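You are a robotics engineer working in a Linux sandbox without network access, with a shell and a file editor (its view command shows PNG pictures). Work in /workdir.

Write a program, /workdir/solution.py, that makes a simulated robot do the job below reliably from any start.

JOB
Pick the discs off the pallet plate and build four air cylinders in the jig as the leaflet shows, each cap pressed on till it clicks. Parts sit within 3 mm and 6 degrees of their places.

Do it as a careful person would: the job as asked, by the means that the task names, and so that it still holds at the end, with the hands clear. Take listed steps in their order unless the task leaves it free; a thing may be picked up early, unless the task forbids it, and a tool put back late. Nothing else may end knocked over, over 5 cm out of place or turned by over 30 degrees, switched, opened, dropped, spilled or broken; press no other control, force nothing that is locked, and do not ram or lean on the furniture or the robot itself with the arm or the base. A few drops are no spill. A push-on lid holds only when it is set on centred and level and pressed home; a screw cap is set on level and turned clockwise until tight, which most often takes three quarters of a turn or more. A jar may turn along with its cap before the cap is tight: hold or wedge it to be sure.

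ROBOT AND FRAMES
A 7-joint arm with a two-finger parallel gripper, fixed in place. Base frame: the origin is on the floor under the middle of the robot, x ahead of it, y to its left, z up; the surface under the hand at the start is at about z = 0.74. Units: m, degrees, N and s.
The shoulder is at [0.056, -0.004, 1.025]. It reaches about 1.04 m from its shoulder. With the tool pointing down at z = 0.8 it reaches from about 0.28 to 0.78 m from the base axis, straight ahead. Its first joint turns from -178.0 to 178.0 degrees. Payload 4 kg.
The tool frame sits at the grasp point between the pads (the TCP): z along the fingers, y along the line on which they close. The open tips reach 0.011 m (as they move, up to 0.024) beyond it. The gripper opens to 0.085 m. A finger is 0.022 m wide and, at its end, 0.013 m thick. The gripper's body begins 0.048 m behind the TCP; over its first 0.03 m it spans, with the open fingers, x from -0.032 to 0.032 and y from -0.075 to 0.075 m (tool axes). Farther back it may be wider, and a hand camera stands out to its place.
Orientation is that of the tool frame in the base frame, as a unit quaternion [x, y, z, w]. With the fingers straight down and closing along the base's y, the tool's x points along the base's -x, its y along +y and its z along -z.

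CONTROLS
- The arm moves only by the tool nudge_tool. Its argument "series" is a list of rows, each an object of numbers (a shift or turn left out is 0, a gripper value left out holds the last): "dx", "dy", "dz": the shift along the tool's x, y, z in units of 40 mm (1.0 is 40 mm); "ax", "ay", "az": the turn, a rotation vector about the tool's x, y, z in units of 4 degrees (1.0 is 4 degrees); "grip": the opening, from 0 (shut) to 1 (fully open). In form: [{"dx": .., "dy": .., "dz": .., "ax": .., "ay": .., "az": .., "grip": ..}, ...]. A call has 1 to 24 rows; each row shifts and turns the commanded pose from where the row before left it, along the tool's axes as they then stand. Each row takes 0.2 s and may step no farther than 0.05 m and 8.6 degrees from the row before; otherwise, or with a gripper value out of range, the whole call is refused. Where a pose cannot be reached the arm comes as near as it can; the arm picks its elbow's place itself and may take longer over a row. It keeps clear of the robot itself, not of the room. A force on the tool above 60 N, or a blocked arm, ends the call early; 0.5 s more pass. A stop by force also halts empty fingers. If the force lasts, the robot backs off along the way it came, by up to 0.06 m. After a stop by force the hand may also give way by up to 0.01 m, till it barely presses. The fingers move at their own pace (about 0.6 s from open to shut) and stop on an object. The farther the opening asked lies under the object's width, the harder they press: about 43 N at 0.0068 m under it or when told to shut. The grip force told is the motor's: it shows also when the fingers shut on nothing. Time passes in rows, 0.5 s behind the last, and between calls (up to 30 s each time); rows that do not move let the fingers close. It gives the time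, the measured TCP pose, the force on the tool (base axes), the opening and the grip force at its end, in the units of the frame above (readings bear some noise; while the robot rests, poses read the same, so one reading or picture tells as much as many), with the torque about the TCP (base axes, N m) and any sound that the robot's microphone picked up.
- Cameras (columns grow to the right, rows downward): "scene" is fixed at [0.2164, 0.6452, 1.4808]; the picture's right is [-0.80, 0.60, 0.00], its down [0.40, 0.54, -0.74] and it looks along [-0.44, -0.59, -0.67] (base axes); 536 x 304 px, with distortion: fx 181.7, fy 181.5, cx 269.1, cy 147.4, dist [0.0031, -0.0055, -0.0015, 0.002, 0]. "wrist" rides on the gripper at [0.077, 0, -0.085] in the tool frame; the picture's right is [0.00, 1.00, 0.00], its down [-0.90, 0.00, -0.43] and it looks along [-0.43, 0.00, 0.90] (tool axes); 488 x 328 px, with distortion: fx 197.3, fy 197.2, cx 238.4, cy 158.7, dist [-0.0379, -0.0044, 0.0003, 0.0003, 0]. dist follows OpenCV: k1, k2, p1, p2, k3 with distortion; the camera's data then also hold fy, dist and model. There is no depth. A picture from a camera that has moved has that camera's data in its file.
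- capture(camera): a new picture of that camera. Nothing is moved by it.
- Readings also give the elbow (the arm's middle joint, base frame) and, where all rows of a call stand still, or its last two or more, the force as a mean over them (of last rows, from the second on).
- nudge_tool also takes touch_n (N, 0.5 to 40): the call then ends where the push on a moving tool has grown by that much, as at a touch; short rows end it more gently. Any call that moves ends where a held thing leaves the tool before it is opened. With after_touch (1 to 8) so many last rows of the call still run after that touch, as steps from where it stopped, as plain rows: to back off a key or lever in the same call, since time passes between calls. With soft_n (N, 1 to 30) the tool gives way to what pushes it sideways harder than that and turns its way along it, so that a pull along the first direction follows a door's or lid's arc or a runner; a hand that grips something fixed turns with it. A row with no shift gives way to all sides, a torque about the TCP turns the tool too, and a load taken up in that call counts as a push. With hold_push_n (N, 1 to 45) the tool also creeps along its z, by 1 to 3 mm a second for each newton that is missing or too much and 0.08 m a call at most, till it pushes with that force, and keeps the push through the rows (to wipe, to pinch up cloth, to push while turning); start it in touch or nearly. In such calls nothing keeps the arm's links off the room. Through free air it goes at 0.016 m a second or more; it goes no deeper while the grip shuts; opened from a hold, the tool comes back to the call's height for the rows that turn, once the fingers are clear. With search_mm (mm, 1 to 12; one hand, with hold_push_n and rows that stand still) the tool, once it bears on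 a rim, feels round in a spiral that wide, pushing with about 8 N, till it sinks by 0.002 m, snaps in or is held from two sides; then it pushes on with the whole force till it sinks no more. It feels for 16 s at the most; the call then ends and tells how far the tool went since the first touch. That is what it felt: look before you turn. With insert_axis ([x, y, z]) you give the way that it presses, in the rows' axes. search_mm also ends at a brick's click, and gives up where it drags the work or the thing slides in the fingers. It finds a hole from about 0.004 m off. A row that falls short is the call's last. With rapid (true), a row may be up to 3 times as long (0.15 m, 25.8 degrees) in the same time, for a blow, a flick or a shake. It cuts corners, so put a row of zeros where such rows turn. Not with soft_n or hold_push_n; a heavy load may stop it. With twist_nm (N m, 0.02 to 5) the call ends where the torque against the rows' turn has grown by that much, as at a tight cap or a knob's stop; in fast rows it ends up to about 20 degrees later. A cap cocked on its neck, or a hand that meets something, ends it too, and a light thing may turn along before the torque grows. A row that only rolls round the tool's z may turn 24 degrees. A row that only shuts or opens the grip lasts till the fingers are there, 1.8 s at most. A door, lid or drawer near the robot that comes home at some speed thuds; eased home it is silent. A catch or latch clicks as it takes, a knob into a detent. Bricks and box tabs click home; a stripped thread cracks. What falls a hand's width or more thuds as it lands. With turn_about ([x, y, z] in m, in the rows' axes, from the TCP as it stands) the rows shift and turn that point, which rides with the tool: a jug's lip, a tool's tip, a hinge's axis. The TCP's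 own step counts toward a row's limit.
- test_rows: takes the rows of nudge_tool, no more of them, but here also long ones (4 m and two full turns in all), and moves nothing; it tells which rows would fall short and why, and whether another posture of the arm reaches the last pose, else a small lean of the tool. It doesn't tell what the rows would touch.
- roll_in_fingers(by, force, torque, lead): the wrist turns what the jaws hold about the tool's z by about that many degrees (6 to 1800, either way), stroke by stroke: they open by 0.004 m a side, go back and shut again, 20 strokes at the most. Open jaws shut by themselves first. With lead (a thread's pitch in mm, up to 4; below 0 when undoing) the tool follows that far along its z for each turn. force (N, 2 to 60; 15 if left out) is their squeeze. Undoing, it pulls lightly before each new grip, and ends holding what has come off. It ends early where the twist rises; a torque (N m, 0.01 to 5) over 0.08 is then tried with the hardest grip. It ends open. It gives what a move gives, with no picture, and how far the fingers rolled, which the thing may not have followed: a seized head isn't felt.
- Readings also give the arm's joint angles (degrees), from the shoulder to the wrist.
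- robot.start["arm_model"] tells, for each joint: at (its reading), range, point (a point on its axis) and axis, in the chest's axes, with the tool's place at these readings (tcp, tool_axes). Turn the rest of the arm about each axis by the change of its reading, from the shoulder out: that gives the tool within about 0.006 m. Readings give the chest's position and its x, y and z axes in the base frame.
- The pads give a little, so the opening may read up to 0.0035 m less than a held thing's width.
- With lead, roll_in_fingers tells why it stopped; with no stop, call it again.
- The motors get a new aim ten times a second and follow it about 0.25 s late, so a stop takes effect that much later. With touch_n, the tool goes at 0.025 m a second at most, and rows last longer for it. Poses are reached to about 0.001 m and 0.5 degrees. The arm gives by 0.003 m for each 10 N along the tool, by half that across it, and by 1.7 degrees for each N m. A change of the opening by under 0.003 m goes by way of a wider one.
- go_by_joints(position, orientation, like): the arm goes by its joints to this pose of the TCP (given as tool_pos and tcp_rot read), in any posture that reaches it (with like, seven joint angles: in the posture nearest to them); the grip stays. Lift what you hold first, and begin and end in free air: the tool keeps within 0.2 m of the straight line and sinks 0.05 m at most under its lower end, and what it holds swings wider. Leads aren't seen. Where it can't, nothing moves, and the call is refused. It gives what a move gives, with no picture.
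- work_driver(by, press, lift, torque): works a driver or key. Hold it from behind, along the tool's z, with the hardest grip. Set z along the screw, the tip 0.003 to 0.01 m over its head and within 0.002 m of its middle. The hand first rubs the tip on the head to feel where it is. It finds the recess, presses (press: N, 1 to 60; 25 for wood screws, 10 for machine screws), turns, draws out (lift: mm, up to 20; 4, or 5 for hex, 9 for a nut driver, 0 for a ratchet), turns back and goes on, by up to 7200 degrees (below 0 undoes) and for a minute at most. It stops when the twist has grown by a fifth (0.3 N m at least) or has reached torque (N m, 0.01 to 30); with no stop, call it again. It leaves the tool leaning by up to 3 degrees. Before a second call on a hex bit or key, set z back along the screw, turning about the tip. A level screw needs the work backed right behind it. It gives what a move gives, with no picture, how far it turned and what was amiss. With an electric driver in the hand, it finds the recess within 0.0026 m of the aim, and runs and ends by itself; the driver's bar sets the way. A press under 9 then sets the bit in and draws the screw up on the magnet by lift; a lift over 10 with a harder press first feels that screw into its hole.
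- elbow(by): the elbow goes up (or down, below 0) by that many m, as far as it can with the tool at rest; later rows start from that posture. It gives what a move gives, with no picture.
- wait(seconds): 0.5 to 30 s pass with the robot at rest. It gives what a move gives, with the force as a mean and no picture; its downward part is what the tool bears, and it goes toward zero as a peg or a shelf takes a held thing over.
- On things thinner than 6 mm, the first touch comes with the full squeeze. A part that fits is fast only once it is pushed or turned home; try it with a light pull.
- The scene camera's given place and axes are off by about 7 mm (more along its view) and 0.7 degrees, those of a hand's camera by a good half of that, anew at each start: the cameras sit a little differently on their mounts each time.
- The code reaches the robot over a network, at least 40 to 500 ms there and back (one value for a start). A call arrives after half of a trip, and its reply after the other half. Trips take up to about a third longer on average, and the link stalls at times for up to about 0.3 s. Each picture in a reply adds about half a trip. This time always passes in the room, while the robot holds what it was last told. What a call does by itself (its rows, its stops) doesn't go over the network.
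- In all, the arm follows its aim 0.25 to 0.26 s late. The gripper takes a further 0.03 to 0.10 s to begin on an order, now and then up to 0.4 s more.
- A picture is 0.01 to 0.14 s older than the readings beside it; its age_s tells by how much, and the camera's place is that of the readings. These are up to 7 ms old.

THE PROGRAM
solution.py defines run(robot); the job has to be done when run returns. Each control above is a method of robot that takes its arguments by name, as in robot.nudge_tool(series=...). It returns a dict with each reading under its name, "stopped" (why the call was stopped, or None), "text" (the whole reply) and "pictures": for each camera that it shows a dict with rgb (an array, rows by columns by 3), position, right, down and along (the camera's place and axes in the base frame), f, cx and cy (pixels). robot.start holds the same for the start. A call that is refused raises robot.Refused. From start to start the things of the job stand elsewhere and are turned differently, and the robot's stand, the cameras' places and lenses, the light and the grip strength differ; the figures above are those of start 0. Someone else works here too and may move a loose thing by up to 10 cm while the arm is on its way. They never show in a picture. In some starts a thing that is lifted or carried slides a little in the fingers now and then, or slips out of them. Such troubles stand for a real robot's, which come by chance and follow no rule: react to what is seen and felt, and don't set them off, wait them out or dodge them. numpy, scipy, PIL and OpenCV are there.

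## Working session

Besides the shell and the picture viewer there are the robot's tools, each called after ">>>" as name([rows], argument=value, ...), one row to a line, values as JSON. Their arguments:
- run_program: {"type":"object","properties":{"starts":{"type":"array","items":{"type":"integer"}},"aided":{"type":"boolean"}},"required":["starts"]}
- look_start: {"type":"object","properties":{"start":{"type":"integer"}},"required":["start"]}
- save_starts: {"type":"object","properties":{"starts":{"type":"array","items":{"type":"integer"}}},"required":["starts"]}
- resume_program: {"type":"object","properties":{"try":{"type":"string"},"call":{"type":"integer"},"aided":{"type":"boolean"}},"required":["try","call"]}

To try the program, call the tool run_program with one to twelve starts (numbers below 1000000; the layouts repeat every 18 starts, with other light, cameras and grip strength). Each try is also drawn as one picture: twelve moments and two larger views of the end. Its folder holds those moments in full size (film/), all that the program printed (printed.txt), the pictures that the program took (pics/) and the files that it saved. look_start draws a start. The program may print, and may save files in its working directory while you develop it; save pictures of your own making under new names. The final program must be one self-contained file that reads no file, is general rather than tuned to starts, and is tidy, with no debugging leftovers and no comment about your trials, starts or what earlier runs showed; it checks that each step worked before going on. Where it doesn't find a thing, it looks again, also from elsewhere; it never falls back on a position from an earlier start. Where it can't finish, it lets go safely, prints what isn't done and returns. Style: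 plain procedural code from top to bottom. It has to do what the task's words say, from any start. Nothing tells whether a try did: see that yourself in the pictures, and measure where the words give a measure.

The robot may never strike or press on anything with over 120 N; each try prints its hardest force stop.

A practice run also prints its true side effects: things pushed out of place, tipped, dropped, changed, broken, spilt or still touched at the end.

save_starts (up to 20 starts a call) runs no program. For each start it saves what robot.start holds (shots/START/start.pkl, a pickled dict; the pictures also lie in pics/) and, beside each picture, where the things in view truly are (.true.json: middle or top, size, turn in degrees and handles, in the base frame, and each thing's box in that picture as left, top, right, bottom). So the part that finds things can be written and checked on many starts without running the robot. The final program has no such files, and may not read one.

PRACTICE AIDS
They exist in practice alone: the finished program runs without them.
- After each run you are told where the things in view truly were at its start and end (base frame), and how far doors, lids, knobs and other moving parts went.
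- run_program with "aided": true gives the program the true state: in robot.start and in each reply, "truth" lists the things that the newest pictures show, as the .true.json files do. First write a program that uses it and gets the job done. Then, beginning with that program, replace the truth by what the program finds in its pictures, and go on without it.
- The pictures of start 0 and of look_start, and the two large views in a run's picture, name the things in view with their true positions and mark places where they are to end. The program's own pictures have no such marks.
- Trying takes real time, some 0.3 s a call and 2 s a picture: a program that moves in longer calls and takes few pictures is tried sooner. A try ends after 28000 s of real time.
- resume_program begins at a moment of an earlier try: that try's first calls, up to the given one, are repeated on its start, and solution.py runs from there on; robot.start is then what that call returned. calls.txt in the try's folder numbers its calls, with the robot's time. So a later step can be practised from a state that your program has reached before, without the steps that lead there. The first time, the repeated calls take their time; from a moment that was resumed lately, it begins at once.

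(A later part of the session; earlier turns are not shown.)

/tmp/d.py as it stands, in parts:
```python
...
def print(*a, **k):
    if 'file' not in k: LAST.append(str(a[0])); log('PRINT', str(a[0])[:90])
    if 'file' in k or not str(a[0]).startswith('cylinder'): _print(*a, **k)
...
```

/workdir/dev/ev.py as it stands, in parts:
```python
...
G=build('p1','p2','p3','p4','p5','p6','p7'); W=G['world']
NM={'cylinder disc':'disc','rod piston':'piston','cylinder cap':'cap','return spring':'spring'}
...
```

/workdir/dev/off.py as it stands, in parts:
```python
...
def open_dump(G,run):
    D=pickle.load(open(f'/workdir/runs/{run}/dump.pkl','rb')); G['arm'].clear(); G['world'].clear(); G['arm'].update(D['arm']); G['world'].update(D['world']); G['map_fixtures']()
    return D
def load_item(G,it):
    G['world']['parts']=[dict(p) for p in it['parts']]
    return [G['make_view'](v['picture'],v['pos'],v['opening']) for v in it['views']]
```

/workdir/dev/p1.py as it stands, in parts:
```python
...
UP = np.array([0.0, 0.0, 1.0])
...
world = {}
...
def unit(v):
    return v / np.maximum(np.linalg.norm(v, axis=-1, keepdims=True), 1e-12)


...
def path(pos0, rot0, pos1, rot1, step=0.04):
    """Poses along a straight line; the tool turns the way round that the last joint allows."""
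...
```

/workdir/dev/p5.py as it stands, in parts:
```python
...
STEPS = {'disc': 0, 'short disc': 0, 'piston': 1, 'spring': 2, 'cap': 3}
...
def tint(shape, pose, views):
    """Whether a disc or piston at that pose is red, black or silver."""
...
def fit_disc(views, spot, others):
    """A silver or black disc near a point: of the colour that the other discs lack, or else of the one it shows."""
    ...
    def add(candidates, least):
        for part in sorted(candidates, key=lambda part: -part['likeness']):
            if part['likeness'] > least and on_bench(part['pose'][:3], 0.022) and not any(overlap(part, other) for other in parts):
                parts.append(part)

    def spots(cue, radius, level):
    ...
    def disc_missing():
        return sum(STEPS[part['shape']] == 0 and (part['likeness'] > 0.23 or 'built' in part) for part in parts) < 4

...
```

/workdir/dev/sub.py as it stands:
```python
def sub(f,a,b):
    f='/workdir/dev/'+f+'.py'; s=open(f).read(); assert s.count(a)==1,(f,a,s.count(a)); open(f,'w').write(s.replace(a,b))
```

```bash
cd /workdir; cat dev/p7.py; cat dev/dbg.py; cat dev/flip.py; cat mk.sh lg.sh
```

```text
# ---------------------------------------------------------------- building

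# The leaflet's cylinders 1 to 4, each from the bottom up.
CYLINDERS = [[(disc, disc_colour), ('piston', piston_colour), ('spring', 'silver'), ('cap', 'blue')]
             for disc, disc_colour, piston_colour in (('disc', 'red', 'black'), ('short disc', 'black', 'silver'),
                                                      ('disc', 'silver', 'silver'), ('disc', 'red', 'black'))]
POCKET_FLOOR, BORE_FLOOR, ROD_TOP = 0.756, 0.761, 0.792


def level_turn(pos, opening, stack):
    """An easy turn of the upright tool at a place, with room for the fingers beside the stack."""
    rot = tool_rotation(np.arange(-180, 180, 15))
    spots = np.tile(pos, (len(rot), 1))
    others = [surface(part) for part in world['parts'] if part is not arm['load'] and not any(part is own for own in stack)]
    heights = painted(world['ground'], np.vstack(others)) if others else world['ground']
    cost = (3 * strain(spots, rot) + angle_between(rot[..., 0], arm['aim_rot'][:, 0]) / 180
            + sum(3 * (clearance(heights, [opening], spots, rot, margin) < 0.001) for margin in (0.002, 0.006)))
    return rot[cost.argmin()]


def middle_of(number):
    stack = world['stacks'][number]
    return stack[0]['pose'][:2] if stack else placed(POCKETS, world['jig'])[number, :2]


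def rim_of(number):
    return POCKET_FLOOR + height(CYLINDERS[number][0][0])


def seat_of(number, step):
    """The height at which the foot of a cylinder's part rests."""
    return (POCKET_FLOOR, BORE_FLOOR, BORE_FLOOR + 0.006, rim_of(number) - 0.004)[step]


def build_in(part, number):
    stack = world['stacks'][number]
    part['pose'][2:] = np.r_[seat_of(number, len(stack)) + height(part['shape']) / 2, UP]
    part['built'] = number
    stack.append(part)


def fit(robot, part, number):
    """Lower the held part into or onto a cylinder until it is seated or threaded, and let go."""
    shape, step, rim = part['shape'], STEPS[part['shape']], rim_of(number)
    held, width = part['in_hand'], 2 * HANDLES[shape][0]
    foot = held[:3] - held[3:] * height(shape) / 2
    entry = (JIG_TOP, rim, ROD_TOP, ROD_TOP)[step]
    end = max(seat_of(number, step), rim + tip_depth(width) - foot[2]) if step else POCKET_FLOOR
    rot = level_turn(np.r_[middle_of(number), end + foot[2]], width + 0.012, world['stacks'][number])
    origin = np.r_[middle_of(number), 0] - rot @ foot
    travel(robot, origin + (max(entry, 0.775) + 0.016) * UP, rot, part)
    for shift in np.vstack([np.zeros(3), 0.002 * RING[::4]]):
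        if shift.any():
            move(robot, origin + shift + (entry + 0.005) * UP, rot)
        touched = move(robot, origin + shift + (end - 0.004) * UP, rot, 0.002, touch=3)
        if arm['pos'][2] - origin[2] < entry - 0.003:
            break
    else:
        raise Trouble(f'the {shape} did not go in')
    if not touched or not holds(part):
        raise Trouble(f'the {shape} did not meet its seat')
    let_go(robot, part)
    build_in(part, number)


def press_cap(robot, number):
    """Press a cylinder's cap with the fingertips on both sides of the rod; tells whether it clicked and stays home."""
    stack, opening = world['stacks'][number], 0.017
    home = np.r_[stack[1]['pose'][:2], surface(stack[3])[:, 2].max() + tip_depth(opening)]
    rot = level_turn(home, opening, stack)
    grip(robot, opening)
    travel(robot, home + 0.028 * UP, rot)
    move(robot, home + 0.016 * UP, rot)
    if move(robot, home + 0.004 * UP, rot, 0.002, touch=3):
        home = arm['aim']
    for depth in (0.005, 0.005, 0.006, 0.006):
        earlier = arm['clicks']
        move(robot, home - depth * UP, rot, 0.0015)
        move(robot, home + 0.004 * UP, rot, 0.005)
        if 0 < earlier == arm['clicks']:
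            break
    regain(robot)
    clicks, arm['clicks'] = arm['clicks'], 0
    return clicks > 0


def map_stacks():
    """Enter the discs and pistons in the jig into the map of floors."""
    map_fixtures()
    for stack in world['stacks']:
        if stack:
            points = surface(stack[0])
            points[np.linalg.norm((points - stack[0]['pose'][:3])[:, :2], axis=1) < 0.015, 2] = BORE_FLOOR + 0.006 * (len(stack) > 1)
            world['floor'] = painted(world['floor'], points)


def take_out(number):
    """Count a cylinder's topmost part as loose again."""
    part = world['stacks'][number].pop()
    del part['built']
    return part


def judge_seat(views, number):
    """Enter whether the views show a part of this step in its seat on a cylinder."""
    stack, step = world['stacks'][number], world['step']
    shape, colour = CYLINDERS[number][step]
    pose, value = fit_place(shape, 'changed', views, middle_of(number), seat_of(number, step), 0.002)
    part = {'shape': shape, 'colour': tint(shape, pose, views) if step < 2 else colour, 'pose': pose, 'likeness': value}
    changed = np.mean([view['changed'][covered(view, [surface(part)[::7]]) > 0].mean() for view in views])
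    evidence = value - likeness(shape, 'plain', pose[None], world['before'], 0.8)[0] + changed / 2
    world['dbg'].append((number, shape, len(stack) > step, value, evidence, part['colour']))
    if len(stack) > step and evidence < 0.18:
        forget(take_out(number))
    elif len(stack) == step and evidence > 0.2 and (step or part['colour'] == colour):
        other, better = fit_leaning(shape, 'changed', views, pose, 0.01, np.arange(seat_of(number, step), ROD_TOP, 0.003))
        world['dbg'].append((number, 'other', False, better, angle_between(other[3:], UP), np.round(other[:3] - pose[:3], 3).tolist()))
        centred = abs(other[5]) > 0.985 and np.linalg.norm(other[:2] - pose[:2]) < 0.0035
        if better < value + 0.02 or (step > 0 and (better < value + 0.05 or centred)):
            world['parts'] = [loose for loose in world['parts'] if not overlap(part, loose)] + [part]
            build_in(part, number)


def read_jig(views):
    """Find what is fitted and what lies loose on the jig, from how it has changed in this step."""
    step = world['step']
    for view, earlier in zip(views, world['before']):
        view['changed'] = changes(view, earlier)
    for number, stack in enumerate(world['stacks']):
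        judge_seat(views, number)
        if 0 < len(stack) < 4:
            disc = stack[0]
            disc['pose'], disc['likeness'] = fit_place(disc['shape'], CUES[disc['colour']], views, disc['pose'], POCKET_FLOOR, 0.003)
            for part in stack[1:]:
                part['pose'][:2] = disc['pose'][:2]
    map_stacks()
    built = [surface(part)[::7] for stack in world['stacks'] for part in stack]
    done = [np.vstack([surface(part)[::7] for part in stack]) for stack in world['stacks'] if len(stack) > step]
    for view in views:
        jig, finished_ones = (cv2.dilate(covered(view, solids), np.ones((5, 5))) for solids in (world['pieces']['jig'] + built, done))
        view['odd'] = np.where(jig, view['changed'] * (1 - finished_ones), view['odd'])
    if len(done) < 4:
        find_parts(views, (world['jig'][:2] - 0.095, world['jig'][:2] + 0.095), on_jig=True)


def check_jig(robot):
    """Look at the jig from the same places as before this step."""
    grip(robot, FULL_OPENING)
    views = []
    for earlier in world['before']:
        travel(robot, *earlier['stand'])
        views.append({**capture(robot), 'stand': earlier['stand']})
    read_jig(views)
    return views


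def misfit(number):
    """Whether a part of the wrong colour has fallen into a cylinder."""
    return any(part['colour'] != colour for part, (_, colour) in zip(world['stacks'][number], CYLINDERS[number]))


def clear_out(robot, number, daring):
    """Take a cylinder's topmost part off and set it down on the mat."""
    part = take_out(number)
    if lift(robot, part, daring):
        set_down(robot, part)


def finished(number):
    """Whether this step is done on a cylinder."""
    stack = world['stacks'][number]
    return len(stack) > world['step'] and not misfit(number) and (len(stack) < 4 or 'clicked' in stack[3])


def advance(robot, number, daring):
    """Do the next thing that this step needs on a cylinder."""
    stack, step = world['stacks'][number], world['step']
    shape, colour = CYLINDERS[number][step]
    in_the_way = [part for part in loose_parts()
                  if np.linalg.norm(part['pose'][:2] - middle_of(number)) < 0.041 and promise(part) > 0.15]
    if wrong := list(filter(misfit, range(len(CYLINDERS)))):
        clear_out(robot, wrong[0], daring)
    elif in_the_way and (len(stack) > step or (in_the_way[0]['shape'], in_the_way[0]['colour']) != (shape, colour)):
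        set_aside(robot, in_the_way[0], daring)
    elif len(stack) == step:
        if part := take(robot, shape, colour, daring, in_the_way):
            fit(robot, part, number)
    elif press_cap(robot, number):
        stack[3]['clicked'] = True
    else:
        clear_out(robot, number, daring)


def add_part(robot, number):
    """Put this step's part on a cylinder, trying again after troubles."""
    troubles = world['searches'] = 0
    troubled = False
    for _ in range(24):
        if finished(number) or world['searches'] > 3:
            return
        try:
            if troubled:
                recover(robot)
            else:
                advance(robot, number, troubles)
            troubled = False
        except Trouble as trouble:
            print(f'cylinder {number + 1}, {CYLINDERS[number][world["step"]][0]}: {trouble}')
            troubles, troubled = troubles + 1, True


def do_step(robot):
    """Do one step of the leaflet on all cylinders and see that it is done."""
    for _ in range(3):
        for number in range(len(CYLINDERS)):
            add_part(robot, number)
            if arm['load']:
                raise Trouble('a part could not be set down')
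        try:
            views = check_jig(robot)
        except Trouble:
            regain(robot)
            continue
        if all(map(finished, range(len(CYLINDERS)))):
            world['before'] = views
            return
    raise Trouble('a step could not be finished')


def withdraw(robot):
    """Put down what is still held and take the hand clear of the work."""
    if arm['load']:
        with suppress(Trouble):
            move(robot, np.r_[arm['aim'][:2], TABLE + 0.025], step=0.003, touch=3)
        with suppress(Trouble):
            let_go(robot, arm['load'])
    with suppress(Trouble):
        regain(robot)


def run(robot):
    arm.update(clicks=0, load=None)
    world.update(parts=[], stacks=[[] for _ in CYLINDERS], vain=[], disc_lost=False, dbg=[])
    note(robot.start)
    arm['aim'], arm['aim_rot'] = arm['pos'], arm['rot']
    set_up_camera(robot.start)
    try:
        go_home(robot)
        survey(robot)
        for step in range(4):
            world['step'] = step
            do_step(robot)
        print('All four cylinders are built.')
    except Trouble as trouble:
        print(f'Stopped: {trouble}.')
        for number, (stack, wanted) in enumerate(zip(world['stacks'], CYLINDERS), 1):
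            missing = [shape for shape, _ in wanted[len(stack):]] + ['pressing the cap'] * ('clicked' not in (stack or [{}])[-1])
            if missing:
                print(f'Not done on cylinder {number}: {", ".join(missing)}.')
    withdraw(robot)


# ======== development logging (not part of the final program)
import pickle, time, traceback
LOG = open('log.txt', 'w'); CAP = 1200; WALL = {}; T0 = time.time(); CALLS = []; DUMP = []; TRUTH = []
def log(*a):
    print('%4d' % len(CALLS), *a, file=LOG, flush=True)
LAST = ['']; HEARD = []
_print = print
def print(*a, **k):
    if 'file' not in k: LAST.append(str(a[0])); log('PRINT', str(a[0])[:90])
    if 'file' in k or not str(a[0]).startswith('cylinder'): _print(*a, **k)
def mm(v):
    return (np.array(v) * 1000).round(1).tolist()
NM = {'cylinder disc': 'disc', 'rod piston': 'piston', 'cylinder cap': 'cap', 'return spring': 'spring'}
def true_of(part, centre=None):
    centre = part['pose'][:3] if centre is None else centre
    C = [t for t in TRUTH if t['name'] in NM and NM[t['name']] in part['shape']]
    if not C: return ''
    t = min(C, key=lambda t: np.linalg.norm(t['centre'] - centre))
    return ' err%s T%d' % (mm(centre - t['centre']), t['tilt'])
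def desc(p):
    return '%s %s %s T%d L%.2f%s' % (p['colour'], p['shape'], np.rint((p['pose'][:3] - [*world['jig'][:2], TABLE]) * 1000).astype(int).tolist(), angle_between(p['pose'][3:], UP), p['likeness'], '/%.2f' % p['share'] if 'share' in p else '')
DROPS = (0.15, 0.6, 0.5, 0.5); DROP = {'plan': None, 'done': set()}; drng = np.random.default_rng(int(time.time() * 1000) % 100000)
def inject(r, name, k):
    p = arm.get('load')
    if name != 'nudge_tool' or not p or DROP['plan'] is None or 'dx' not in k['series'][0]: return None
    pos, rot = arm['pos'].copy(), arm['rot'].copy()
    for i, row in enumerate(k['series']):
        pos = pos + rot @ np.array([row['dx'], row['dy'], row['dz']]) * 0.04
        rot = rot @ Rotation.from_rotvec(np.array([row['ax'], row['ay'], row['az']]) * 4, degrees=True).as_matrix()
        if np.linalg.norm(pos[:2] - DROP['plan'][0]) <= DROP['plan'][1]:
            w = 2 * HANDLES[p['shape']][0]; DROP['plan'] = None
            rows = [dict(x) for x in k['series'][:i + 1]]
            rows[max(i - 1, 0)]['grip'] = (w + 0.004) / 0.085
            r.nudge_tool(series=rows + [{}])
            reply = r.nudge_tool(series=[{'grip': (w - 0.0075) / 0.085}])
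            log('INJECTED DROP', p['colour'], p['shape'], np.rint((np.array(reply['tool_pos']) - [*world['jig'][:2], TABLE]) * 1000).tolist())
            return {**reply, 'stopped': 'the held thing left the tool (injected)'}
def plan_drop(robot, p, n):
    log('fit', p['shape'], n + 1); DROP['plan'] = None
    if (world['step'], n) not in DROP['done'] and drng.random() < DROPS[world['step']]:
        DROP['done'].add((world['step'], n)); d = np.linalg.norm(arm['pos'][:2] - middle_of(n))
        DROP['plan'] = middle_of(n), max(d * drng.random() ** 2.5, 0.004)
class Proxy:
    def __init__(s, r): s.r = r; s.start = r.start; s.Refused = r.Refused
    def __getattr__(s, name):
        def call(**k):
            if len(CALLS) > CAP: raise RuntimeError('call cap')
            t0 = time.time(); reply = inject(s.r, name, k) or getattr(s.r, name)(**k); WALL[name] = WALL.get(name, 0) + time.time() - t0
            if name == 'elbow': log('    elbow', np.round(CALLS[-1][2]['joint angles'] or 0).tolist(), '->', np.round(reply['joint angles']).tolist())
            if name == 'capture' and 'truth' in reply:
                T = reply['truth']; TRUTH[:] = T['things'] if isinstance(T, dict) else T
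            CALLS.append((name, k, {key: reply.get(key) for key in ('tool_pos', 'tcp_rot', 'ft_force', 'grip_width', 'stopped', 'joint angles', 'time_s')}))
            H = [l for l in reply['text'].split('\n') if l.startswith('heard')]
            if H: log('   ', H); HEARD.extend(H)
            if reply.get('stopped'): log('    stop:', 'touch' if 'as much as was asked' in reply['stopped'] else reply['stopped'][:200], mm(reply['tool_pos']), reply['ft_force'], mm(reply['grip_width']))
            if 'search_mm' in k: log('    search:', reply['text'][:600].replace('\n', ' | '))
            return reply
        return call
def wrap_fn(name, before=None, after=None):
    fn = globals()[name]
    def w(*a, **k):
        if before: before(*a, **k)
        t = time.process_time(); r = fn(*a, **k)
        if after: after(r, time.process_time() - t, *a, **k)
        return r
    globals()[name] = w
def raw(views): return [dict(zip(('picture', 'pos', 'opening'), v['source'])) for v in views]
def after_find(r, t, views, region, on_jig=False):
    low, high = np.array(region)
    log('find %dviews %.0fs:' % (len(views), t), ' | '.join(desc(p) for p in loose_parts() if (p['pose'][:2] > low).all() and (p['pose'][:2] < high).all() and (len(views) < 6 or p['likeness'] < 0.3 or p['pose'][5] < 0.99)), *['MISS %s %s T%d' % (NM[t['name']], np.rint((np.array(t['centre']) - [*world['jig'][:2], TABLE]) * 1000).astype(int).tolist(), t['tilt']) for t in TRUTH if t['name'] in NM and (t['centre'][:2] > low + 0.015).all() and (t['centre'][:2] < high - 0.015).all() and not any(NM[t['name']] in p['shape'] and np.linalg.norm(t['centre'] - p['pose'][:3]) < 0.008 for p in world['parts'])])
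def before_find(views, region, on_jig=False):
    if on_jig: return
    DUMP.append(dict(kind='find', step=world.get('step', 0), disc_lost=world['disc_lost'], call=len(CALLS), views=raw(views), region=region, parts=[dict(p) for p in world['parts']], truth=list(TRUTH)))
wrap_fn('find_parts', before_find, after_find)
wrap_fn('calibrate', None, lambda r, t, v: log('calibrate', r, mm(arm['mount_error']), mm(world['jig'][:2]), round(world['jig'][2], 2), np.round(arm.get('dbg', [0, 0])[1:], 2)))
wrap_fn('plan_grasp', None, lambda g, t, p, d: log('grasp', desc(p) + true_of(p), '->', g and 'cost %.1f direct %d bite %.1f open %.0f yaw %d lean %d roll %d (%.1fs)' % (g['cost'], g['direct'], g['bite'] * 1e3, g['opening'] * 1e3, np.degrees(np.arctan2(g['rot'][1, 0], g['rot'][0, 0])), np.degrees(np.arcsin(g['rot'][2, 0])), np.degrees(np.arcsin(g['rot'][2, 1])), t)))
wrap_fn('pick', None, lambda r, t, robot, p, g: log('picked width', mm(arm['opening']), 'in hand', mm(p['in_hand'][:3]), 'joints', arm['joints'].round().tolist()))
wrap_fn('set_down', None, lambda r, t, robot, p: log('set down', desc(p)))
wrap_fn('fit', plan_drop, lambda r, t, robot, p, n: log('FITTED', desc(p)))
wrap_fn('press_cap', None, lambda r, t, robot, n: log('PRESSED', r, sum('snap' in l for l in HEARD), [(mm(c[2]['tool_pos'][2] - tip_depth(0.017) - 0.008), c[2]['ft_force'][2]) for c in CALLS[-9:] if c[2]['ft_force'] and c[2]['ft_force'][2] > 3]))
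wrap_fn('recover', lambda robot: log('TROUBLE', LAST[-1][:60], mm(arm['pos']), mm(arm['opening']), arm['joints'].round().tolist()))
wrap_fn('search_bench', lambda robot: log('SEARCH BENCH'))
def after_check(views, t, robot):
    log('   tests', ' '.join('%d%s%s %.2f/%.2f %s' % (n + 1, s[:2], '*' * b, v, e, c[0] if isinstance(c, str) else c) for n, s, b, v, e, c in world['dbg'])); world['dbg'].clear()
    log('check', ' | '.join('L%.2f' % s[0]['likeness'] + true_of(s[0]) for s in world['stacks'] if s))
wrap_fn('check_jig', None, after_check)
wrap_fn('read_jig', lambda views: DUMP.append(dict(kind='check', step=world['step'], disc_lost=world['disc_lost'], before=raw(world['before']), call=len(CALLS), views=raw(views), parts=[{**p, 'pose': p['pose'].copy()} for p in world['parts']], truth=list(TRUTH))))
_move = move
def move(robot, pos, rot=None, step=0.04, touch=None):
    p = arm.get('load')
    if HOVER and p and touch and TRUTH:
        v = capture(robot); c = arm['pos'] + arm['rot'] @ p['in_hand'][:3]
        C = [t for t in TRUTH if t['name'] in NM and NM[t['name']] in p['shape']]
        t = min(C, key=lambda t: np.linalg.norm(t['centre'] - c)) if C else None
        if t: log('    hover: held true-believed (tool)', mm((t['centre'] - c) @ arm['rot']), 'T', t['tilt'], 'arm err', mm((arm['pos'] - pos)[:2]), 'true-target', mm((t['centre'] - (pos + arm['rot'] @ p['in_hand'][:3]))[:2]))
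        DUMP.append(dict(kind='hover', call=len(CALLS), views=raw([v]), part=dict(p), truth=list(TRUTH), rot=arm['rot'], parts=[dict(p) for p in world['parts']]))
    return _move(robot, pos, rot, step, touch)
HOVER = False; PULL = False
def pull(robot, number):
    grip(robot, 0.047); c = middle_of(number)
    rot = level_turn(np.r_[c, 0.8], 0.047, world['stacks'][number]); z = rim_of(number) + 0.001 + tip_depth(0.04)
    travel(robot, np.r_[c, z + 0.03], rot); move(robot, np.r_[c, z], rot, 0.003, touch=3)
    grip(robot, 0.036); tag = 'tips %.1f w %s' % ((arm['pos'][2] - tip_depth(0.04)) * 1e3, mm(arm['opening']))
    move(robot, np.r_[c, z + 0.003], rot, 0.001); capture(robot)
    log('PULL', number + 1, tag, [(t['name'].split()[1], t['foot_top_z'][0]) for t in TRUTH if t['name'] in NM and np.linalg.norm(t['centre'][:2] - c) < 0.02])
    move(robot, np.r_[c, z], rot, 0.002); grip(robot, 0.052); regain(robot)
_run = run
def run(robot):
    try:
        robot = Proxy(robot); _run(robot)
        if PULL:
            for n in range(4):
                if len(world['stacks'][n]) == 4: pull(robot, n)
    except Exception:
        log(traceback.format_exc()); print('CRASH', traceback.format_exc()[-300:])
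    log('END cpu %.0f' % time.process_time(), 'time', CALLS[-1][2]['time_s'], 'wall', round(time.time() - T0), {k: (round(v), sum(c[0] == k for c in CALLS)) for k, v in WALL.items()})
    pickle.dump(dict(calls=CALLS, dump=DUMP, world={k: world.get(k) for k in ('jig', 'tray', 'pallet', 'leaflet')},
                     arm={k: arm.get(k) for k in ('mount_pos', 'mount_rot', 'mount_error', 'cast')}), open('dump.pkl', 'wb'))
FLIP = [False]
_inspect = inspect
def inspect(robot, part):
    part = _inspect(robot, part)
    if part and FLIP[0]:
        if part['pose'][5] < -0.9: FLIP[0] = False; log('FLIPPED')
        else:
            part['pose'][:3] += 0.004 * (part['shape'] == 'cap') * part['pose'][3:]; part['pose'][3:] *= -1
    return part
def do_step(robot):
    if world['step']: return
    for shape, colour in (('cap', 'blue'), ('short disc', 'black'), ('disc', 'silver')):
        FLIP[0] = True; world['searches'] = 0; troubles = 0; log('=== test', shape)
        P = [p for p in loose_parts() if (p['shape'], p['colour']) == (shape, colour)]
        keep = min(P, key=lambda p: p['pose'][0]); hidden = [p['pose'][:2] for p in P if p is not keep]
        world['vain'] += hidden * 10
        for k in range(9):
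            try:
                if part := take(robot, shape, colour, troubles, []):
                    set_down(robot, part); break
            except Trouble as t:
                print('cylinder', t); troubles += 1; recover(robot)
            if world['searches']: break
#!/bin/bash
cd /workdir; cat dev/p1.py dev/p2.py dev/p3.py dev/p4.py dev/p5.py dev/p6.py dev/p7.py ${1:-dev/dbg.py} > solution.py; python3 -m pyflakes solution.py 2>/dev/null | head; python3 -c "import ast;ast.parse(open('solution.py').read())"
#!/bin/bash
# compact view of a run's log
grep -v -E "^ *[0-9]+ (picked|fit |FITTED|PRINT cyl|check)|stop: touch|\['heard: snap'\]|elbow|stop: .*held thing" /workdir/runs/$1/log.txt | sed -E 's/silver/s/g; s/black/k/g; s/blue //g; s/piston/P/g; s/spring/S/g; s/short disc/D/g; s/disc/D/g; s/<run_path>.Trouble: //; s/, /,/g; s/ direct / d/; s/ roll 0//; s/ \([0-9.]+s\)//; s/ T0 / /g; s/ open [0-9]+//; s/ lean 0//; s/cylinder /c/; s/views [0-9]+s:/v/; s/INJECTED //; s/\.0([],])/\1/g; s/the held thing left the tool/LEFT/; s/stopped in row [0-9]+: //' | cut -c1-${2:-200}
```

```bash
cd /workdir; cp -r dev /tmp/dev_bak3; cat dev/ev.py; cat dev/t17.py; ls runs | tail -20; ./lg.sh 024_start54 170 | tail -45
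```

```text
# replay the finder on a run's dumps; list misses and phantoms. usage: ev.py run [a-b] [v]
import sys; sys.path.insert(0,'/workdir/dev')
from off import *
G=build('p1','p2','p3','p4','p5','p6','p7'); W=G['world']
NM={'cylinder disc':'disc','rod piston':'piston','cylinder cap':'cap','return spring':'spring'}
def replay(G,it):
    W=G['world']; G['map_fixtures'](); W['dbg']=[]
    V=load_item(G,it); J=W['jig']; W['disc_lost']=it.get('disc_lost',False); W['step']=it.get('step',0)
    W['stacks']=[sorted([p for p in W['parts'] if p.get('built')==n],key=lambda p:G['STEPS'][p['shape']]) for n in range(4)]
    for p in W['parts']: p['pose']=p['pose'].copy()
    if it['kind']=='check':
        W['before']=[G['make_view'](v['picture'],v['pos'],v['opening']) for v in it['before']]
        G['read_jig'](V); R=(J[:2]-.095,J[:2]+.095)
    else:
        if any(W['stacks']): G['map_stacks']()
        R=it['region']; G['find_parts'](V,R)
    return V,np.array(R)
if __name__=='__main__':
    run=sys.argv[1]; a,b=map(int,sys.argv[2].split('-')) if len(sys.argv)>2 else (0,9999); verbose=len(sys.argv)>3
    D=open_dump(G,run); J=W['jig']; O=np.r_[J[:2],.74]; known={}
    for it in D['dump']:
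        if it['kind'] not in('find','check') or not a<=it['call']<=b or (it['kind']=='check' and 'before' not in it): continue
        V,R=replay(G,it); o=[]
        TT=[t for t in it['truth'] if t['name'] in NM]
        ins=lambda p,m=0.015:(p[:2]>R[0]+m).all() and (p[:2]<R[1]-m).all()
        for q in W['parts']:
            if 'built' in q or not ins(q['pose'],0): continue
            C=[t for t in TT if NM[t['name']] in q['shape']]; k=[np.linalg.norm(t['centre']-q['pose'][:3]) for t in C]
            ok=k and min(k)<0.008; tilt=G['angle_between'](q['pose'][3:],G['UP'])
            d='%s%s%s T%d L%.2f/%.2f'%(q['colour'][0],q['shape'][:2].upper(),np.rint((q['pose'][:3]-O)*1e3).astype(int).tolist(),tilt,q['likeness'],q.get('share',0))
            if ok:
                T=C[np.argmin(k)]
                if verbose or min(k)>0.003 or abs(tilt-T['tilt'])>12 and q['shape']!='spring': o.append(d+' e%.1f T%d'%(min(k)*1e3,T['tilt']))
            elif len(V)<6 or verbose or q['likeness']<0.3: o.append('!'+d)
        for t in TT:
            if ins(np.array(t['centre'])) and not any(NM[t['name']] in q['shape'] and np.linalg.norm(t['centre']-q['pose'][:3])<0.008 for q in W['parts']):
                o.append('MISS %s%s T%d'%(NM[t['name']],np.rint((t['centre']-O)*1e3).astype(int).tolist(),t['tilt']))
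        if it['kind']=='check' and (verbose or os.environ.get('T')): o.append(' '.join('%d%s%s %.2f/%.2f %s' % (n + 1, s[:2], '*' * b, v, e, c[0] if isinstance(c, str) else c) for n, s, b, v, e, c in W['dbg']))
        if o: print(it['call'],it['kind'][0],len(V),' | '.join(o).replace(', ',','),flush=True)
exec(open('/workdir/dev/off.py').read())
G=build('p1','p2','p3','p4','p5'); globals().update(G)
cache=pickle.load(open('dev/cache.pkl','rb')); I=[]
NM={'cylinder disc':'disc','rod piston':'piston','cylinder cap':'cap','return spring':'spring'}
def rep(parts,TT,J,only=None):
    o=[]
    for q in parts:
        C=[t for t in TT if NM[t['name']] in q['shape']]; k=[np.linalg.norm(t['centre']-q['pose'][:3]) for t in C]; T=C[np.argmin(k)]
        ok=min(k)<0.012
        if only and ok and not only(q,min(k)): continue
        o.append('%s%s%s %d%s %s'%('' if ok else '!',q['colour'][0],q['shape'][0].upper(),q['likeness']*100,'/%d'%(q['share']*100) if 'share' in q else '',('%.1f'%(min(k)*1e3)+('T%d:%d'%(T['tilt'],angle_between(q['pose'][3:],UP)) if T['tilt'] or q['pose'][5]<1 else '')) if ok else '(%d,%d)T%d'%(*((q['pose'][:2]-J[:2])*1e3),angle_between(q['pose'][3:],UP))))
    return ' | '.join(o)
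for p in list(cache)[int(sys.argv[1]):int(sys.argv[2])]:
    d=open_data(G,p); arm['mount_error']=cache[p][0]; world.update(cache[p][1]); map_fixtures(); J=world['jig']; world['parts']=[]; world['disc_lost']=False
    V=[make_view(*v['source']) for v in d['survey']+d['cal']]; R=(J[:2]+[-.2,-.55],J[:2]+[.42,.4]); t=time.time()
    TT=[x for x in d['truth'] if x['name'] in NM]
    if sys.argv[3]=='s':
        find_parts(V,R); print(p[9:16],'%.0fs'%(time.time()-t),rep(world['parts'],TT,J))
    else:
        o=[]
        for c in d['close']:
            if 'cap' in c['truth']['name']: continue
            V=[make_view(*v['source']) for v in c['views']]; P=np.array(c['truth']['centre'][:2]); world['parts']=[]; world['disc_lost']=False
            find_parts(V,(P-0.06,P+0.06))
            if not any(NM[c['truth']['name']] in q['shape'] and np.linalg.norm(q['pose'][:2]-P)<0.01 for q in world['parts']): o.append('MISS '+c['truth']['name'])
            o.append(rep(world['parts'],TT,J,lambda q,e:np.linalg.norm(q['pose'][:2]-P)<0.01))
        print(p[9:16],'%.0fs'%(time.time()-t),' | '.join(o))
014_start47
015_start32
016_start18
016_start19
017_start22
017_start48
018_start21
018_start50
019_start27
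019_start34
020_start27
020_start34
021_start27
021_start34
022_start24
022_start26
023_start49
023_start62
024_start54
024_start57
 178 grasp cap [-87,-421,8] T180 L0.43 err[0.2,-0.4,4] -> cost 15.5 d0 bite 4.5 yaw -127 lean -29
 191 set down cap [-100,-470,4] L0.43
 203 find 3v cap [-119,-488,4] L0.46
 203 grasp cap [-119,-488,8] T180 L0.46 err[-0.2,-0.2,4] -> cost 15.5 d0 bite 4.4 yaw 45 lean -40
 216 set down cap [-101,-470,4] L0.46
 228 find 3v cap [-88,-459,4] T180 L0.44
 228 FLIPPED
 228 grasp cap [-88,-459,4] T180 L0.44 err[-0.2,0.2,0] T180 -> cost 20.3 d0 bite 2.4 yaw 7 lean -9
 241 set down cap [-102,-450,4] L0.44
 253 find 3v cap [-86,-440,4] T180 L0.44
 253 grasp cap [-86,-440,4] T180 L0.44 err[0,-0.2,0] T180 -> cost 20.3 d0 bite 1.7 yaw -157 lean -20
 261 TROUBLE c[424.9,-466.8,782.4] 32.9 [-19,59,40,79,-11,47,-97]
 274 find 3v cap [-93,-453,4] T180 L0.46 | k P [-120,-348,16] L0.52/0.91 | s S [40,-407,6] L0.43/0.85 | s P [9,-337,24] L0.39/0.88
 285 find 3v cap [-92,-454,4] T180 L0.41
 285 grasp cap [-92,-454,4] T180 L0.41 err[-0.6,0,0] T180 -> cost 20.3 d0 bite 1.7 yaw -165 lean -20
 299 set down cap [-99,-450,4] L0.41
 299 === test D
 309 find 2v k D [71,186,57] L0.47
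 309 grasp k D [71,186,57] T180 L0.47 err[0.2,-0.8,0] -> cost 12.2 d0 bite 6.4 yaw -90 lean -50
 324 set down k D [-101,290,11] L0.47
 335 find 3v k D [-95,284,20] T89 L0.30/0.66
 335 grasp k D [-95,284,20] T90 L0.30/0.66 err[-0.5,0.7,-0.1] T90 -> cost 6.1 d0 bite 7.9 yaw -45 lean -10
 348 set down k D [-101,290,11] L0.30/0.66
 360 find 3v k D [-104,295,11] T180 L0.27/0.80
 360 FLIPPED
 360 grasp k D [-104,295,11] T180 L0.27/0.80 err[0.4,0.6,0] T180 -> cost 12.2 d0 bite 10.5 yaw 90 lean -40
 374 set down k D [-100,309,11] L0.27/0.80
 386 find 3v k D [-93,310,20] T89 L0.26/0.66
 386 grasp k D [-93,310,20] T89 L0.26/0.66 err[0.4,-0.2,-0] T90 -> cost 6.1 d0 bite 7.9 yaw -42 lean -9
 399 set down k D [-100,311,11] L0.26/0.66
 411 find 3v k D [-103,314,11] L0.38/0.80
 411 grasp k D [-103,314,11] L0.38/0.80 err[-0.4,0.4,0] -> cost 0.0 d1 bite 11.0 yaw 45
 420 set down k D [-100,310,11] L0.38/0.80
 420 === test D
 429 find 2v s D [72,312,59] L0.24
 429 grasp s D [72,312,59] T180 L0.24 err[0.6,-1.2,0.5] -> cost 11.9 d0 bite 6.2 yaw 135 lean -50
 444 set down s D [-79,431,12] L0.24
 456 find 3v  MISS D [-72,426,20] T90
 465 find 3v red D [9,314,59] L0.63 | k D [-100,310,11] L0.38/0.80 | s S [-78,422,9] T63 L0.20/0.71 MISS D [-72,426,20] T90
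 477 find 3v  MISS D [-72,426,20] T90
 478 SEARCH BENCH
 528 find 15v cap [-84,-434,4] T180 L0.57 | cap [161,-184,9] T22 L0.47 | s S [152,-159,8] T88 L0.34/0.67 | s P [28,-270,24] L0.29/0.81 MISS D [-72,426,20] T90
 543 find 4v 
 543    tests 1di 0.06/0.08 s 2sh 0.05/0.10 s 3di 0.01/0.02 s 4di 0.02/0.03 s
 543 PRINT All four cylinders are built.
```

```bash
cd /workdir; python3 - <<'E'
import sys; sys.path.insert(0,'dev')
from sub import sub
sub('p5',"""    if disc_missing():
        add([{**fit_disc(close, spot, parts), 'share': share} for spot, share, close in spots('odd', 0.02, 0.021) if share > 0.66], 0.21)
""","""    if world['step'] == 0:
        add([{**fit_disc(close, spot, parts), 'share': share} for spot, share, close in spots('odd', 0.02, 0.021) if share > 0.55], 0.1)
""")
sub('p7',"disc_lost=False, dbg=[])","step=0, disc_lost=False, dbg=[])")
E
sed -i "s/world\['parts'\]=\[\]; world\['disc_lost'\]=False$/world['parts']=[]; world['disc_lost']=False; world['step']=0/" dev/t17.py
(python3 dev/ev.py 024_start54 330-530 v | tr '|' '\n' | grep -E "^[0-9]|DI|SH|MISS" | paste -sd' ' | sed -E 's/ ([0-9]+ [fc] )/\n\1/g' | cut -c1-300) &
python3 dev/ev.py 024_start57 300-600 v | tr '|' '\n' | grep -E "^[0-9]|DI|SH|MISS" | paste -sd' ' | sed -E 's/ ([0-9]+ [fc] )/\n\1/g' | cut -c1-300 > /tmp/o57; wait; echo; cat /tmp/o57
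```

```text
335 f 3 bSH[-95,284,20] T89 L0.30/0.66 e0.9 T90
360 f 3 bSH[-104,295,11] T180 L0.27/0.80 e0.7 T180
386 f 3 bSH[-93,310,20] T89 L0.26/0.66 e0.4 T90
411 f 3 bSH[-103,314,11] T0 L0.38/0.80 e0.6 T0
429 f 2 sDI[72,312,59] T0 L0.23/0.00 e1.5 T0
456 f 3 MISS disc[-72,426,20] T90
465 f 3 rDI[9,314,59] T0 L0.63/0.00 e0.9 T0   bSH[-100,310,11] T0 L0.38/0.80 e0.6 T0   sDI[-69,427,21] T29 L0.10/0.64 e3.1 T90
477 f 3 sDI[-72,426,20] T90 L0.16/0.66 e0.4 T90
528 f 15 rDI[9,187,59] T0 L0.63/0.00 e0.9 T0   rDI[9,313,59] T0 L0.51/0.00 e0.8 T0   bSH[-99,309,11] T0 L0.45/0.80 e0.5 T0   sDI[-72,426,20] T89 L0.21/0.68 e0.6 T90   !sDI[-30,-248,29] T94 L0.16/0.60   MISS piston[-35,-250,23] T0

324 f 3 bSH[-87,164,20] T90 L0.33/0.67 e0.4 T90
350 f 3 bSH[-91,171,11] T180 L0.30/0.80 e0.1 T180
372 f 3 rDI[9,314,59] T0 L0.62/0.00 e1.0 T0   rDI[8,188,59] T0 L0.60/0.00 e1.0 T0   !sDI[39,163,62] T0 L0.24/0.00   bSH[-102,155,11] T180 L0.39/0.82 e0.2 T180
380 f 2 rDI[9,187,59] T0 L0.50/0.00 e0.9 T0
392 f 3 bCA[-66,-379,4] T0 L0.46/0.00 e0.3 T0
442 f 15 rDI[9,187,59] T0 L0.50/0.00 e0.9 T0   rDI[8,313,59] T0 L0.53/0.00 e0.7 T0   sDI[71,312,59] T0 L0.23/0.00 e1.4 T0   bSH[-102,154,11] T180 L0.38/0.81 e0.5 T180   !bSH[86,-109,22] T71 L0.16/0.63   !bSH[37,-318,30] T74 L0.10/0.61   MISS piston[89,-106,15] T0   MISS piston[38,-320,23] T0
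455 c 4 1di 0.04/0.02 s 2sh 0.05/-0.01 s 3di 0.02/0.03 s 4di 0.01/0.01 s
463 f 2 sDI[72,312,59] T0 L0.29/0.00 e1.3 T0
488 f 3 sDI[-87,323,20] T89 L0.17/0.62 e0.5 T90
498 f 3 rDI[9,314,59] T0 L0.53/0.00 e0.8 T0   sDI[-85,324,17] T13 L0.11/0.70 e3.9 T90
510 f 3 sPI[-17,-307,24] T0 L0.42/0.78 e0.9 T0 
559 f 15 rDI[9,187,59] T0 L0.50/0.00 e0.9 T0   rDI[9,313,59] T0 L0.59/0.00 e0.5 T0   !sDI[74,187,59] T0 L0.19/0.00   bSH[-102,154,11] T180 L0.42/0.81 e0.7 T180   bSH[-86,322,20] T91 L0.26/0.65 e0.9 T90   !bSH[78,-101,23] T66 L0.16/0.63   !bSH[37,-317,30] T77 L0.14/0.62   MISS piston[89,-106,15] T0  
574 c 4 1di 0.05/0.03 s 2sh 0.07/0.01 s 3di 0.01/0.02 s 4di 0.02/0.01 s
```

```bash
cd /workdir; cat > dev/t35.py <<'E'
import sys; sys.path.insert(0,'/workdir/dev')
from ev import *
for run,calls in (('024_start54',(456,465,477,528)),('024_start57',(488,498,559,442))):
    D=open_dump(G,run); J=W['jig']; O=np.r_[J[:2],.74]
    for it in D['dump']:
        if it['call'] not in calls or it['kind']!='find': continue
        G['map_fixtures'](); V=load_item(G,it); W['parts']=[p for p in W['parts'] if p['colour'] in('red','blue')]
        solids=[piece for name in W['pieces'] for piece in W['pieces'][name]]+[G['surface'](p)[::7] for p in W['parts']]
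        o=[]
        for spot,share in G['stains'](V,'odd',solids,it['region'],0.02,0.021):
            close=G['best_views'](V,spot)
            if share<0.45 or len(close)<2: continue
            T=min([t for t in it['truth'] if t['name'] in NM],key=lambda t:np.linalg.norm(t['centre']-spot))
            s='%s T%d d%d sh%.2f:'%(NM[T['name']],T['tilt'],np.linalg.norm((T['centre']-spot)[:2])*1e3,share)
            for cue in ('odd','plain'):
                p=G['fit_part']('disc',cue,close,spot,0.01)
                s+=' %s L%.2f T%d e%.0f'%(cue[0],p['likeness'],G['angle_between'](p['pose'][3:],G['UP']),np.linalg.norm(p['pose'][:3]-T['centre'])*1e3)
            o.append(s)
        print(it['call'],len(V),' | '.join(o))
E
python3 dev/t35.py
```

```text
456 3 disc T90 d3 sh0.67: o L0.16 T88 e1 p L0.06 T89 e5
465 3 disc T0 d8 sh0.86: o L0.44 T0 e3 p L0.33 T0 e3 | disc T90 d164 sh0.78: o L0.25 T127 e156 p L0.19 T127 e154 | disc T90 d2 sh0.64: o L0.19 T88 e1 p L0.12 T88 e1 | disc T0 d93 sh0.46: o L0.06 T121 e102 p L0.07 T81 e118 | disc T90 d165 sh0.45: o L0.18 T111 e181 p L0.12 T112 e181
477 3 disc T90 d3 sh0.66: o L0.02 T180 e8 p L0.11 T90 e0
528 15 disc T0 d2 sh0.80: o L0.32 T0 e4 p L0.26 T0 e2 | cap T180 d140 sh0.74: o L0.19 T117 e142 p L0.17 T139 e158 | disc T90 d125 sh0.71: o L0.12 T142 e123 p L0.03 T111 e136 | disc T90 d4 sh0.68: o L0.11 T37 e4 p L0.07 T47 e8 | spring T0 d239 sh0.63: o L0.48 T52 e262 p L0.39 T50 e260 | spring T0 d250 sh0.63: o L0.23 T107 e258 p L0.45 T49 e264 | spring T0 d222 sh0.63: o L0.23 T34 e238 p L0.24 T37 e239 | piston T0 d5 sh0.62: o L0.10 T68 e12 p L0.05 T72 e18 | piston T0 d3 sh0.60: o L0.15 T81 e2 p L0.12 T72 e3 | spring T0 d249 sh0.60: o L0.20 T38 e257 p L0.22 T43 e259 | disc T0 d95 sh0.59: o L0.12 T115 e105 p L0.07 T115 e106 | spring T0 d226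 sh0.59: o L0.18 T16 e245 p L0.17 T116 e233 | cap T180 d107 sh0.56: o L0.19 T120 e120 p L0.14 T117 e129 | cap T180 d109 sh0.51: o L0.20 T123 e125 p L0.16 T45 e96 | piston T0 d1 sh0.49: o L0.07 T54 e21 p L0.07 T55 e16 | piston T0 d217 sh0.47: o L0.22 T121 e237 p L0.16 T121 e237 | cap T180 d12 sh0.46: o L0.17 T90 e18 p L0.14 T92 e18
442 15 disc T180 d2 sh0.81: o L0.27 T180 e2 p L0.20 T180 e2 | disc T0 d222 sh0.69: o L0.12 T117 e228 p L0.10 T35 e244 | piston T0 d1 sh0.63: o L0.14 T71 e10 p L0.11 T73 e10 | piston T0 d4 sh0.61: o L0.10 T80 e7 p L0.06 T61 e17 | piston T0 d260 sh0.60: o L0.19 T39 e275 p L0.24 T34 e267 | piston T0 d5 sh0.54: o L0.08 T109 e12 p L0.04 T110 e11 | spring T0 d67 sh0.54: o L0.36 T124 e73 p L0.24 T128 e86 | piston T0 d6 sh0.48: o L0.09 T116 e19 p L0.15 T54 e20 | disc T0 d243 sh0.47: o L0.13 T85 e249 p L0.12 T86 e249 | cap T0 d295 sh0.47: o L0.21 T112 e306 p L0.16 T104 e305
488 3 disc T90 d0 sh0.62: o L0.02 T180 e8 p L0.11 T90 e0
498 3 disc T90 d4 sh0.70: o L0.18 T89 e0 p L0.03 T180 e8
559 15 disc T180 d2 sh0.81: o L0.29 T180 e3 p L0.22 T180 e2 | piston T0 d256 sh0.74: o L0.28 T128 e255 p L0.21 T123 e260 | disc T180 d90 sh0.68: o L0.30 T127 e103 p L0.24 T128 e103 | disc T90 d3 sh0.65: o L0.11 T0 e9 p L0.06 T0 e13 | disc T0 d452 sh0.64: o L0.17 T25 e453 p L0.14 T120 e470 | piston T0 d4 sh0.63: o L0.13 T66 e15 p L0.11 T67 e15 | piston T0 d4 sh0.62: o L0.13 T79 e7 p L0.10 T79 e7 | piston T0 d6 sh0.57: o L0.07 T103 e9 p L0.03 T101 e8 | piston T0 d257 sh0.56: o L0.29 T121 e271 p L0.25 T130 e270 | piston T0 d216 sh0.55: o L0.30 T119 e223 p L0.26 T130 e228 | cap T0 d170 sh0.53: o L0.20 T124 e185 p L0.13 T124 e182 | cap T180 d93 sh0.51: o L0.30 T134 e114 p L0.11 T37 e87 | piston T0 d8 sh0.50: o L0.16 T52 e19 p L0.12 T52 e20 | spring T0 d48 sh0.49: o L0.27 T123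 e68 p L0.20 T123 e69 | spring T0 d51 sh0.48: o L0.28 T122 e84 p L0.16 T122 e70 | cap T180 d114 sh0.47: o L0.18 T123 e127 p L0.20 T49 e145 | cap T0 d174 sh0.45: o L0.18 T123 e187 p L0.14 T124 e193
```

```bash
cd /workdir; python3 - <<'E'
import sys; sys.path.insert(0,'dev')
from sub import sub
sub('p5',"""    if world['step'] == 0:
        add([{**fit_disc(close, spot, parts), 'share': share} for spot, share, close in spots('odd', 0.02, 0.021) if share > 0.55], 0.1)
    candidates = []
""","""    candidates = []
    if world['step'] == 0:
        discs = [{**fit_disc(close, spot, parts), 'share': share} for spot, share, close in spots('odd', 0.02, 0.021) if share > 0.58]
        add(discs, 0.22)
        candidates = [{**disc, 'likeness': disc['likeness'] + 0.06} for disc in discs if disc['pose'][5] < 0.2]
""")
sub('p5',"""    lacking = {'black', 'silver'} - {other['colour'] for other in others if STEPS[other['shape']] == 0}
    colour = lacking.pop() if len(lacking) == 1 else tint('disc', disc['pose'], views)
""","""    known = {other['colour'] for other in others if STEPS[other['shape']] == 0}
    colour = 'silver' if 'black' in known else 'black' if 'silver' in known else tint('disc', disc['pose'], views)
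""")
sub('p4',"""    if shape == 'piston':
        axes[:500] = unit(unit(axes[:500] * [1, 1, 0]) - 0.38 * UP)
""","""    if shape in LYING:
        axes[:500] = unit(unit(axes[:500] * [1, 1, 0]) + LYING[shape] * UP)
""")
sub('p4',"""BORES = {""","""LYING = {'disc': 0, 'short disc': 0, 'piston': -0.38}
BORES = {""")
E
(python3 dev/ev.py 024_start54 330-530 v | tr '|' '\n' | grep -E "^[0-9]|DI|SH|MISS|!" | paste -sd' ' | sed -E 's/ ([0-9]+ [fc] )/\n\1/g; s/.DI[^ ]* T0 L0.[3-9].\/0.00 e[^ ]* T0//g' | cut -c1-300) &
python3 dev/ev.py 024_start57 300-600 v | tr '|' '\n' | grep -E "^[0-9]|DI|SH|MISS|!" | paste -sd' ' | sed -E 's/ ([0-9]+ [fc] )/\n\1/g; s/.DI[^ ]* T0 L0.[3-9].\/0.00 e[^ ]* T0//g' | cut -c1-300 > /tmp/o57; wait; echo; cat /tmp/o57
```

```text
335 f 3 bSH[-95,284,20] T89 L0.30/0.66 e0.9 T90
360 f 3 bSH[-104,295,11] T180 L0.27/0.80 e0.7 T180
386 f 3 bSH[-93,310,20] T89 L0.26/0.66 e0.4 T90
411 f 3 bSH[-103,314,11] T0 L0.38/0.80 e0.6 T0
429 f 2 sDI[72,312,59] T0 L0.23/0.00 e1.5 T0
456 f 3 sDI[-72,427,20] T88 L0.22/0.67 e0.5 T90
465 f 3    bSH[-100,310,11] T0 L0.38/0.80 e0.6 T0   sDI[-72,427,20] T89 L0.25/0.64 e0.8 T90
477 f 3 sDI[-72,426,20] T89 L0.22/0.66 e0.4 T90
528 f 15       bSH[-99,309,11] T0 L0.45/0.80 e0.4 T0   !sSP[260,-213,6] T0 L0.43/0.87   !sSP[103,-120,6] T0 L0.39/0.88   !sSP[147,-160,14] T0 L0.29/0.67   sDI[-72,426,20] T89 L0.27/0.68 e0.7 T90

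324 f 3 bSH[-87,164,20] T89 L0.33/0.67 e0.5 T90
350 f 3 bSH[-91,171,11] T180 L0.30/0.80 e0.1 T180
372 f 3       !sDI[39,163,62] T0 L0.24/0.00   bSH[-102,155,11] T180 L0.39/0.82 e0.2 T180
380 f 2 
392 f 3 bCA[-66,-379,4] T0 L0.46/0.00 e0.3 T0
442 f 15       sDI[71,312,59] T0 L0.23/0.00 e1.4 T0   bSH[-102,154,11] T180 L0.38/0.81 e0.5 T180   !sSP[170,-117,6] T0 L0.49/0.85   !sSP[34,-197,14] T0 L0.45/0.82   !sSP[57,-248,14] T0 L0.42/0.85   !sSP[-45,-362,9] T50 L0.31/0.66
455 c 4 1di 0.04/0.01 s 2sh 0.05/0.01 s 3di 0.02/0.03 s 4di 0.01/0.00 s
463 f 2 sDI[72,312,59] T0 L0.29/0.00 e1.3 T0
488 f 3 sDI[-87,323,20] T90 L0.23/0.62 e0.5 T90
498 f 3    sDI[-87,323,20] T90 L0.24/0.70 e0.2 T90
510 f 3 sPI[-17,-307,24] T0 L0.42/0.78 e0.9 T0 
559 f 15       !sDI[74,187,59] T0 L0.19/0.00   bSH[-102,154,11] T180 L0.42/0.81 e0.7 T180   bSH[-86,322,20] T91 L0.26/0.65 e0.9 T90   !sSP[171,-117,6] T0 L0.49/0.87   !sSP[34,-197,14] T0 L0.47/0.84   !sSP[56,-248,14] T0 L0.44/0.86   !sSP[-43,-364,9] T49 L0.34/0.72
574 c 4 1di 0.05/0.03 s 2sh 0.07/0.01 s 3di 0.01/0.02 s 4di 0.01/0.01 s
```

```bash
cd /workdir; (python3 dev/t17.py 0 10 s > /tmp/a & python3 dev/t17.py 10 20 s > /tmp/b; wait); cat /tmp/a /tmp/b | python3 -c "
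import sys
for l in sys.stdin:
    h=l.split(' ',2); P=h[2].strip().split(' | ')
    print(h[0],h[1],len([p for p in P if p[0]!='!']),' | '.join(p for p in P if p[0]=='!' or 'T' in p[3:]))"
```

```text
start30 38s 16 bC 46 0.5T8:8 | sP 28/89 7.8T33:0 | sS 28/85 1.3T90:90 | !sS 25/70 (-50,-170)T0
start31 31s 16 bC 42 0.9T46:43 | bC 38 1.3T6:0 | sS 36/88 2.8T35:55 | !sS 29/62 (-69,-95)T30
start32 38s 16 bC 43 2.5T0:10 | bC 40 4.0T19:180 | bC 32 1.7T4:0 | !sS 30/60 (148,-359)T64
start35 40s 16 bC 43 2.3T8:0 | sS 30/86 2.3T90:0 | !sP 22/86 (156,-353)T101 | !sS 22/59 (-51,-310)T19
start38 34s 16 sS 35/85 1.0T90:90
start40 30s 16 bC 42 0.8T50:48 | sP 37/87 0.7T26:20
start42 33s 15 bC 49 0.4T24:22 | bC 39 0.5T46:45 | !sD 22/64 (73,-273)T69
start44 37s 16 bC 45 0.4T14:10
start47 35s 16 bC 45 0.8T42:41
```

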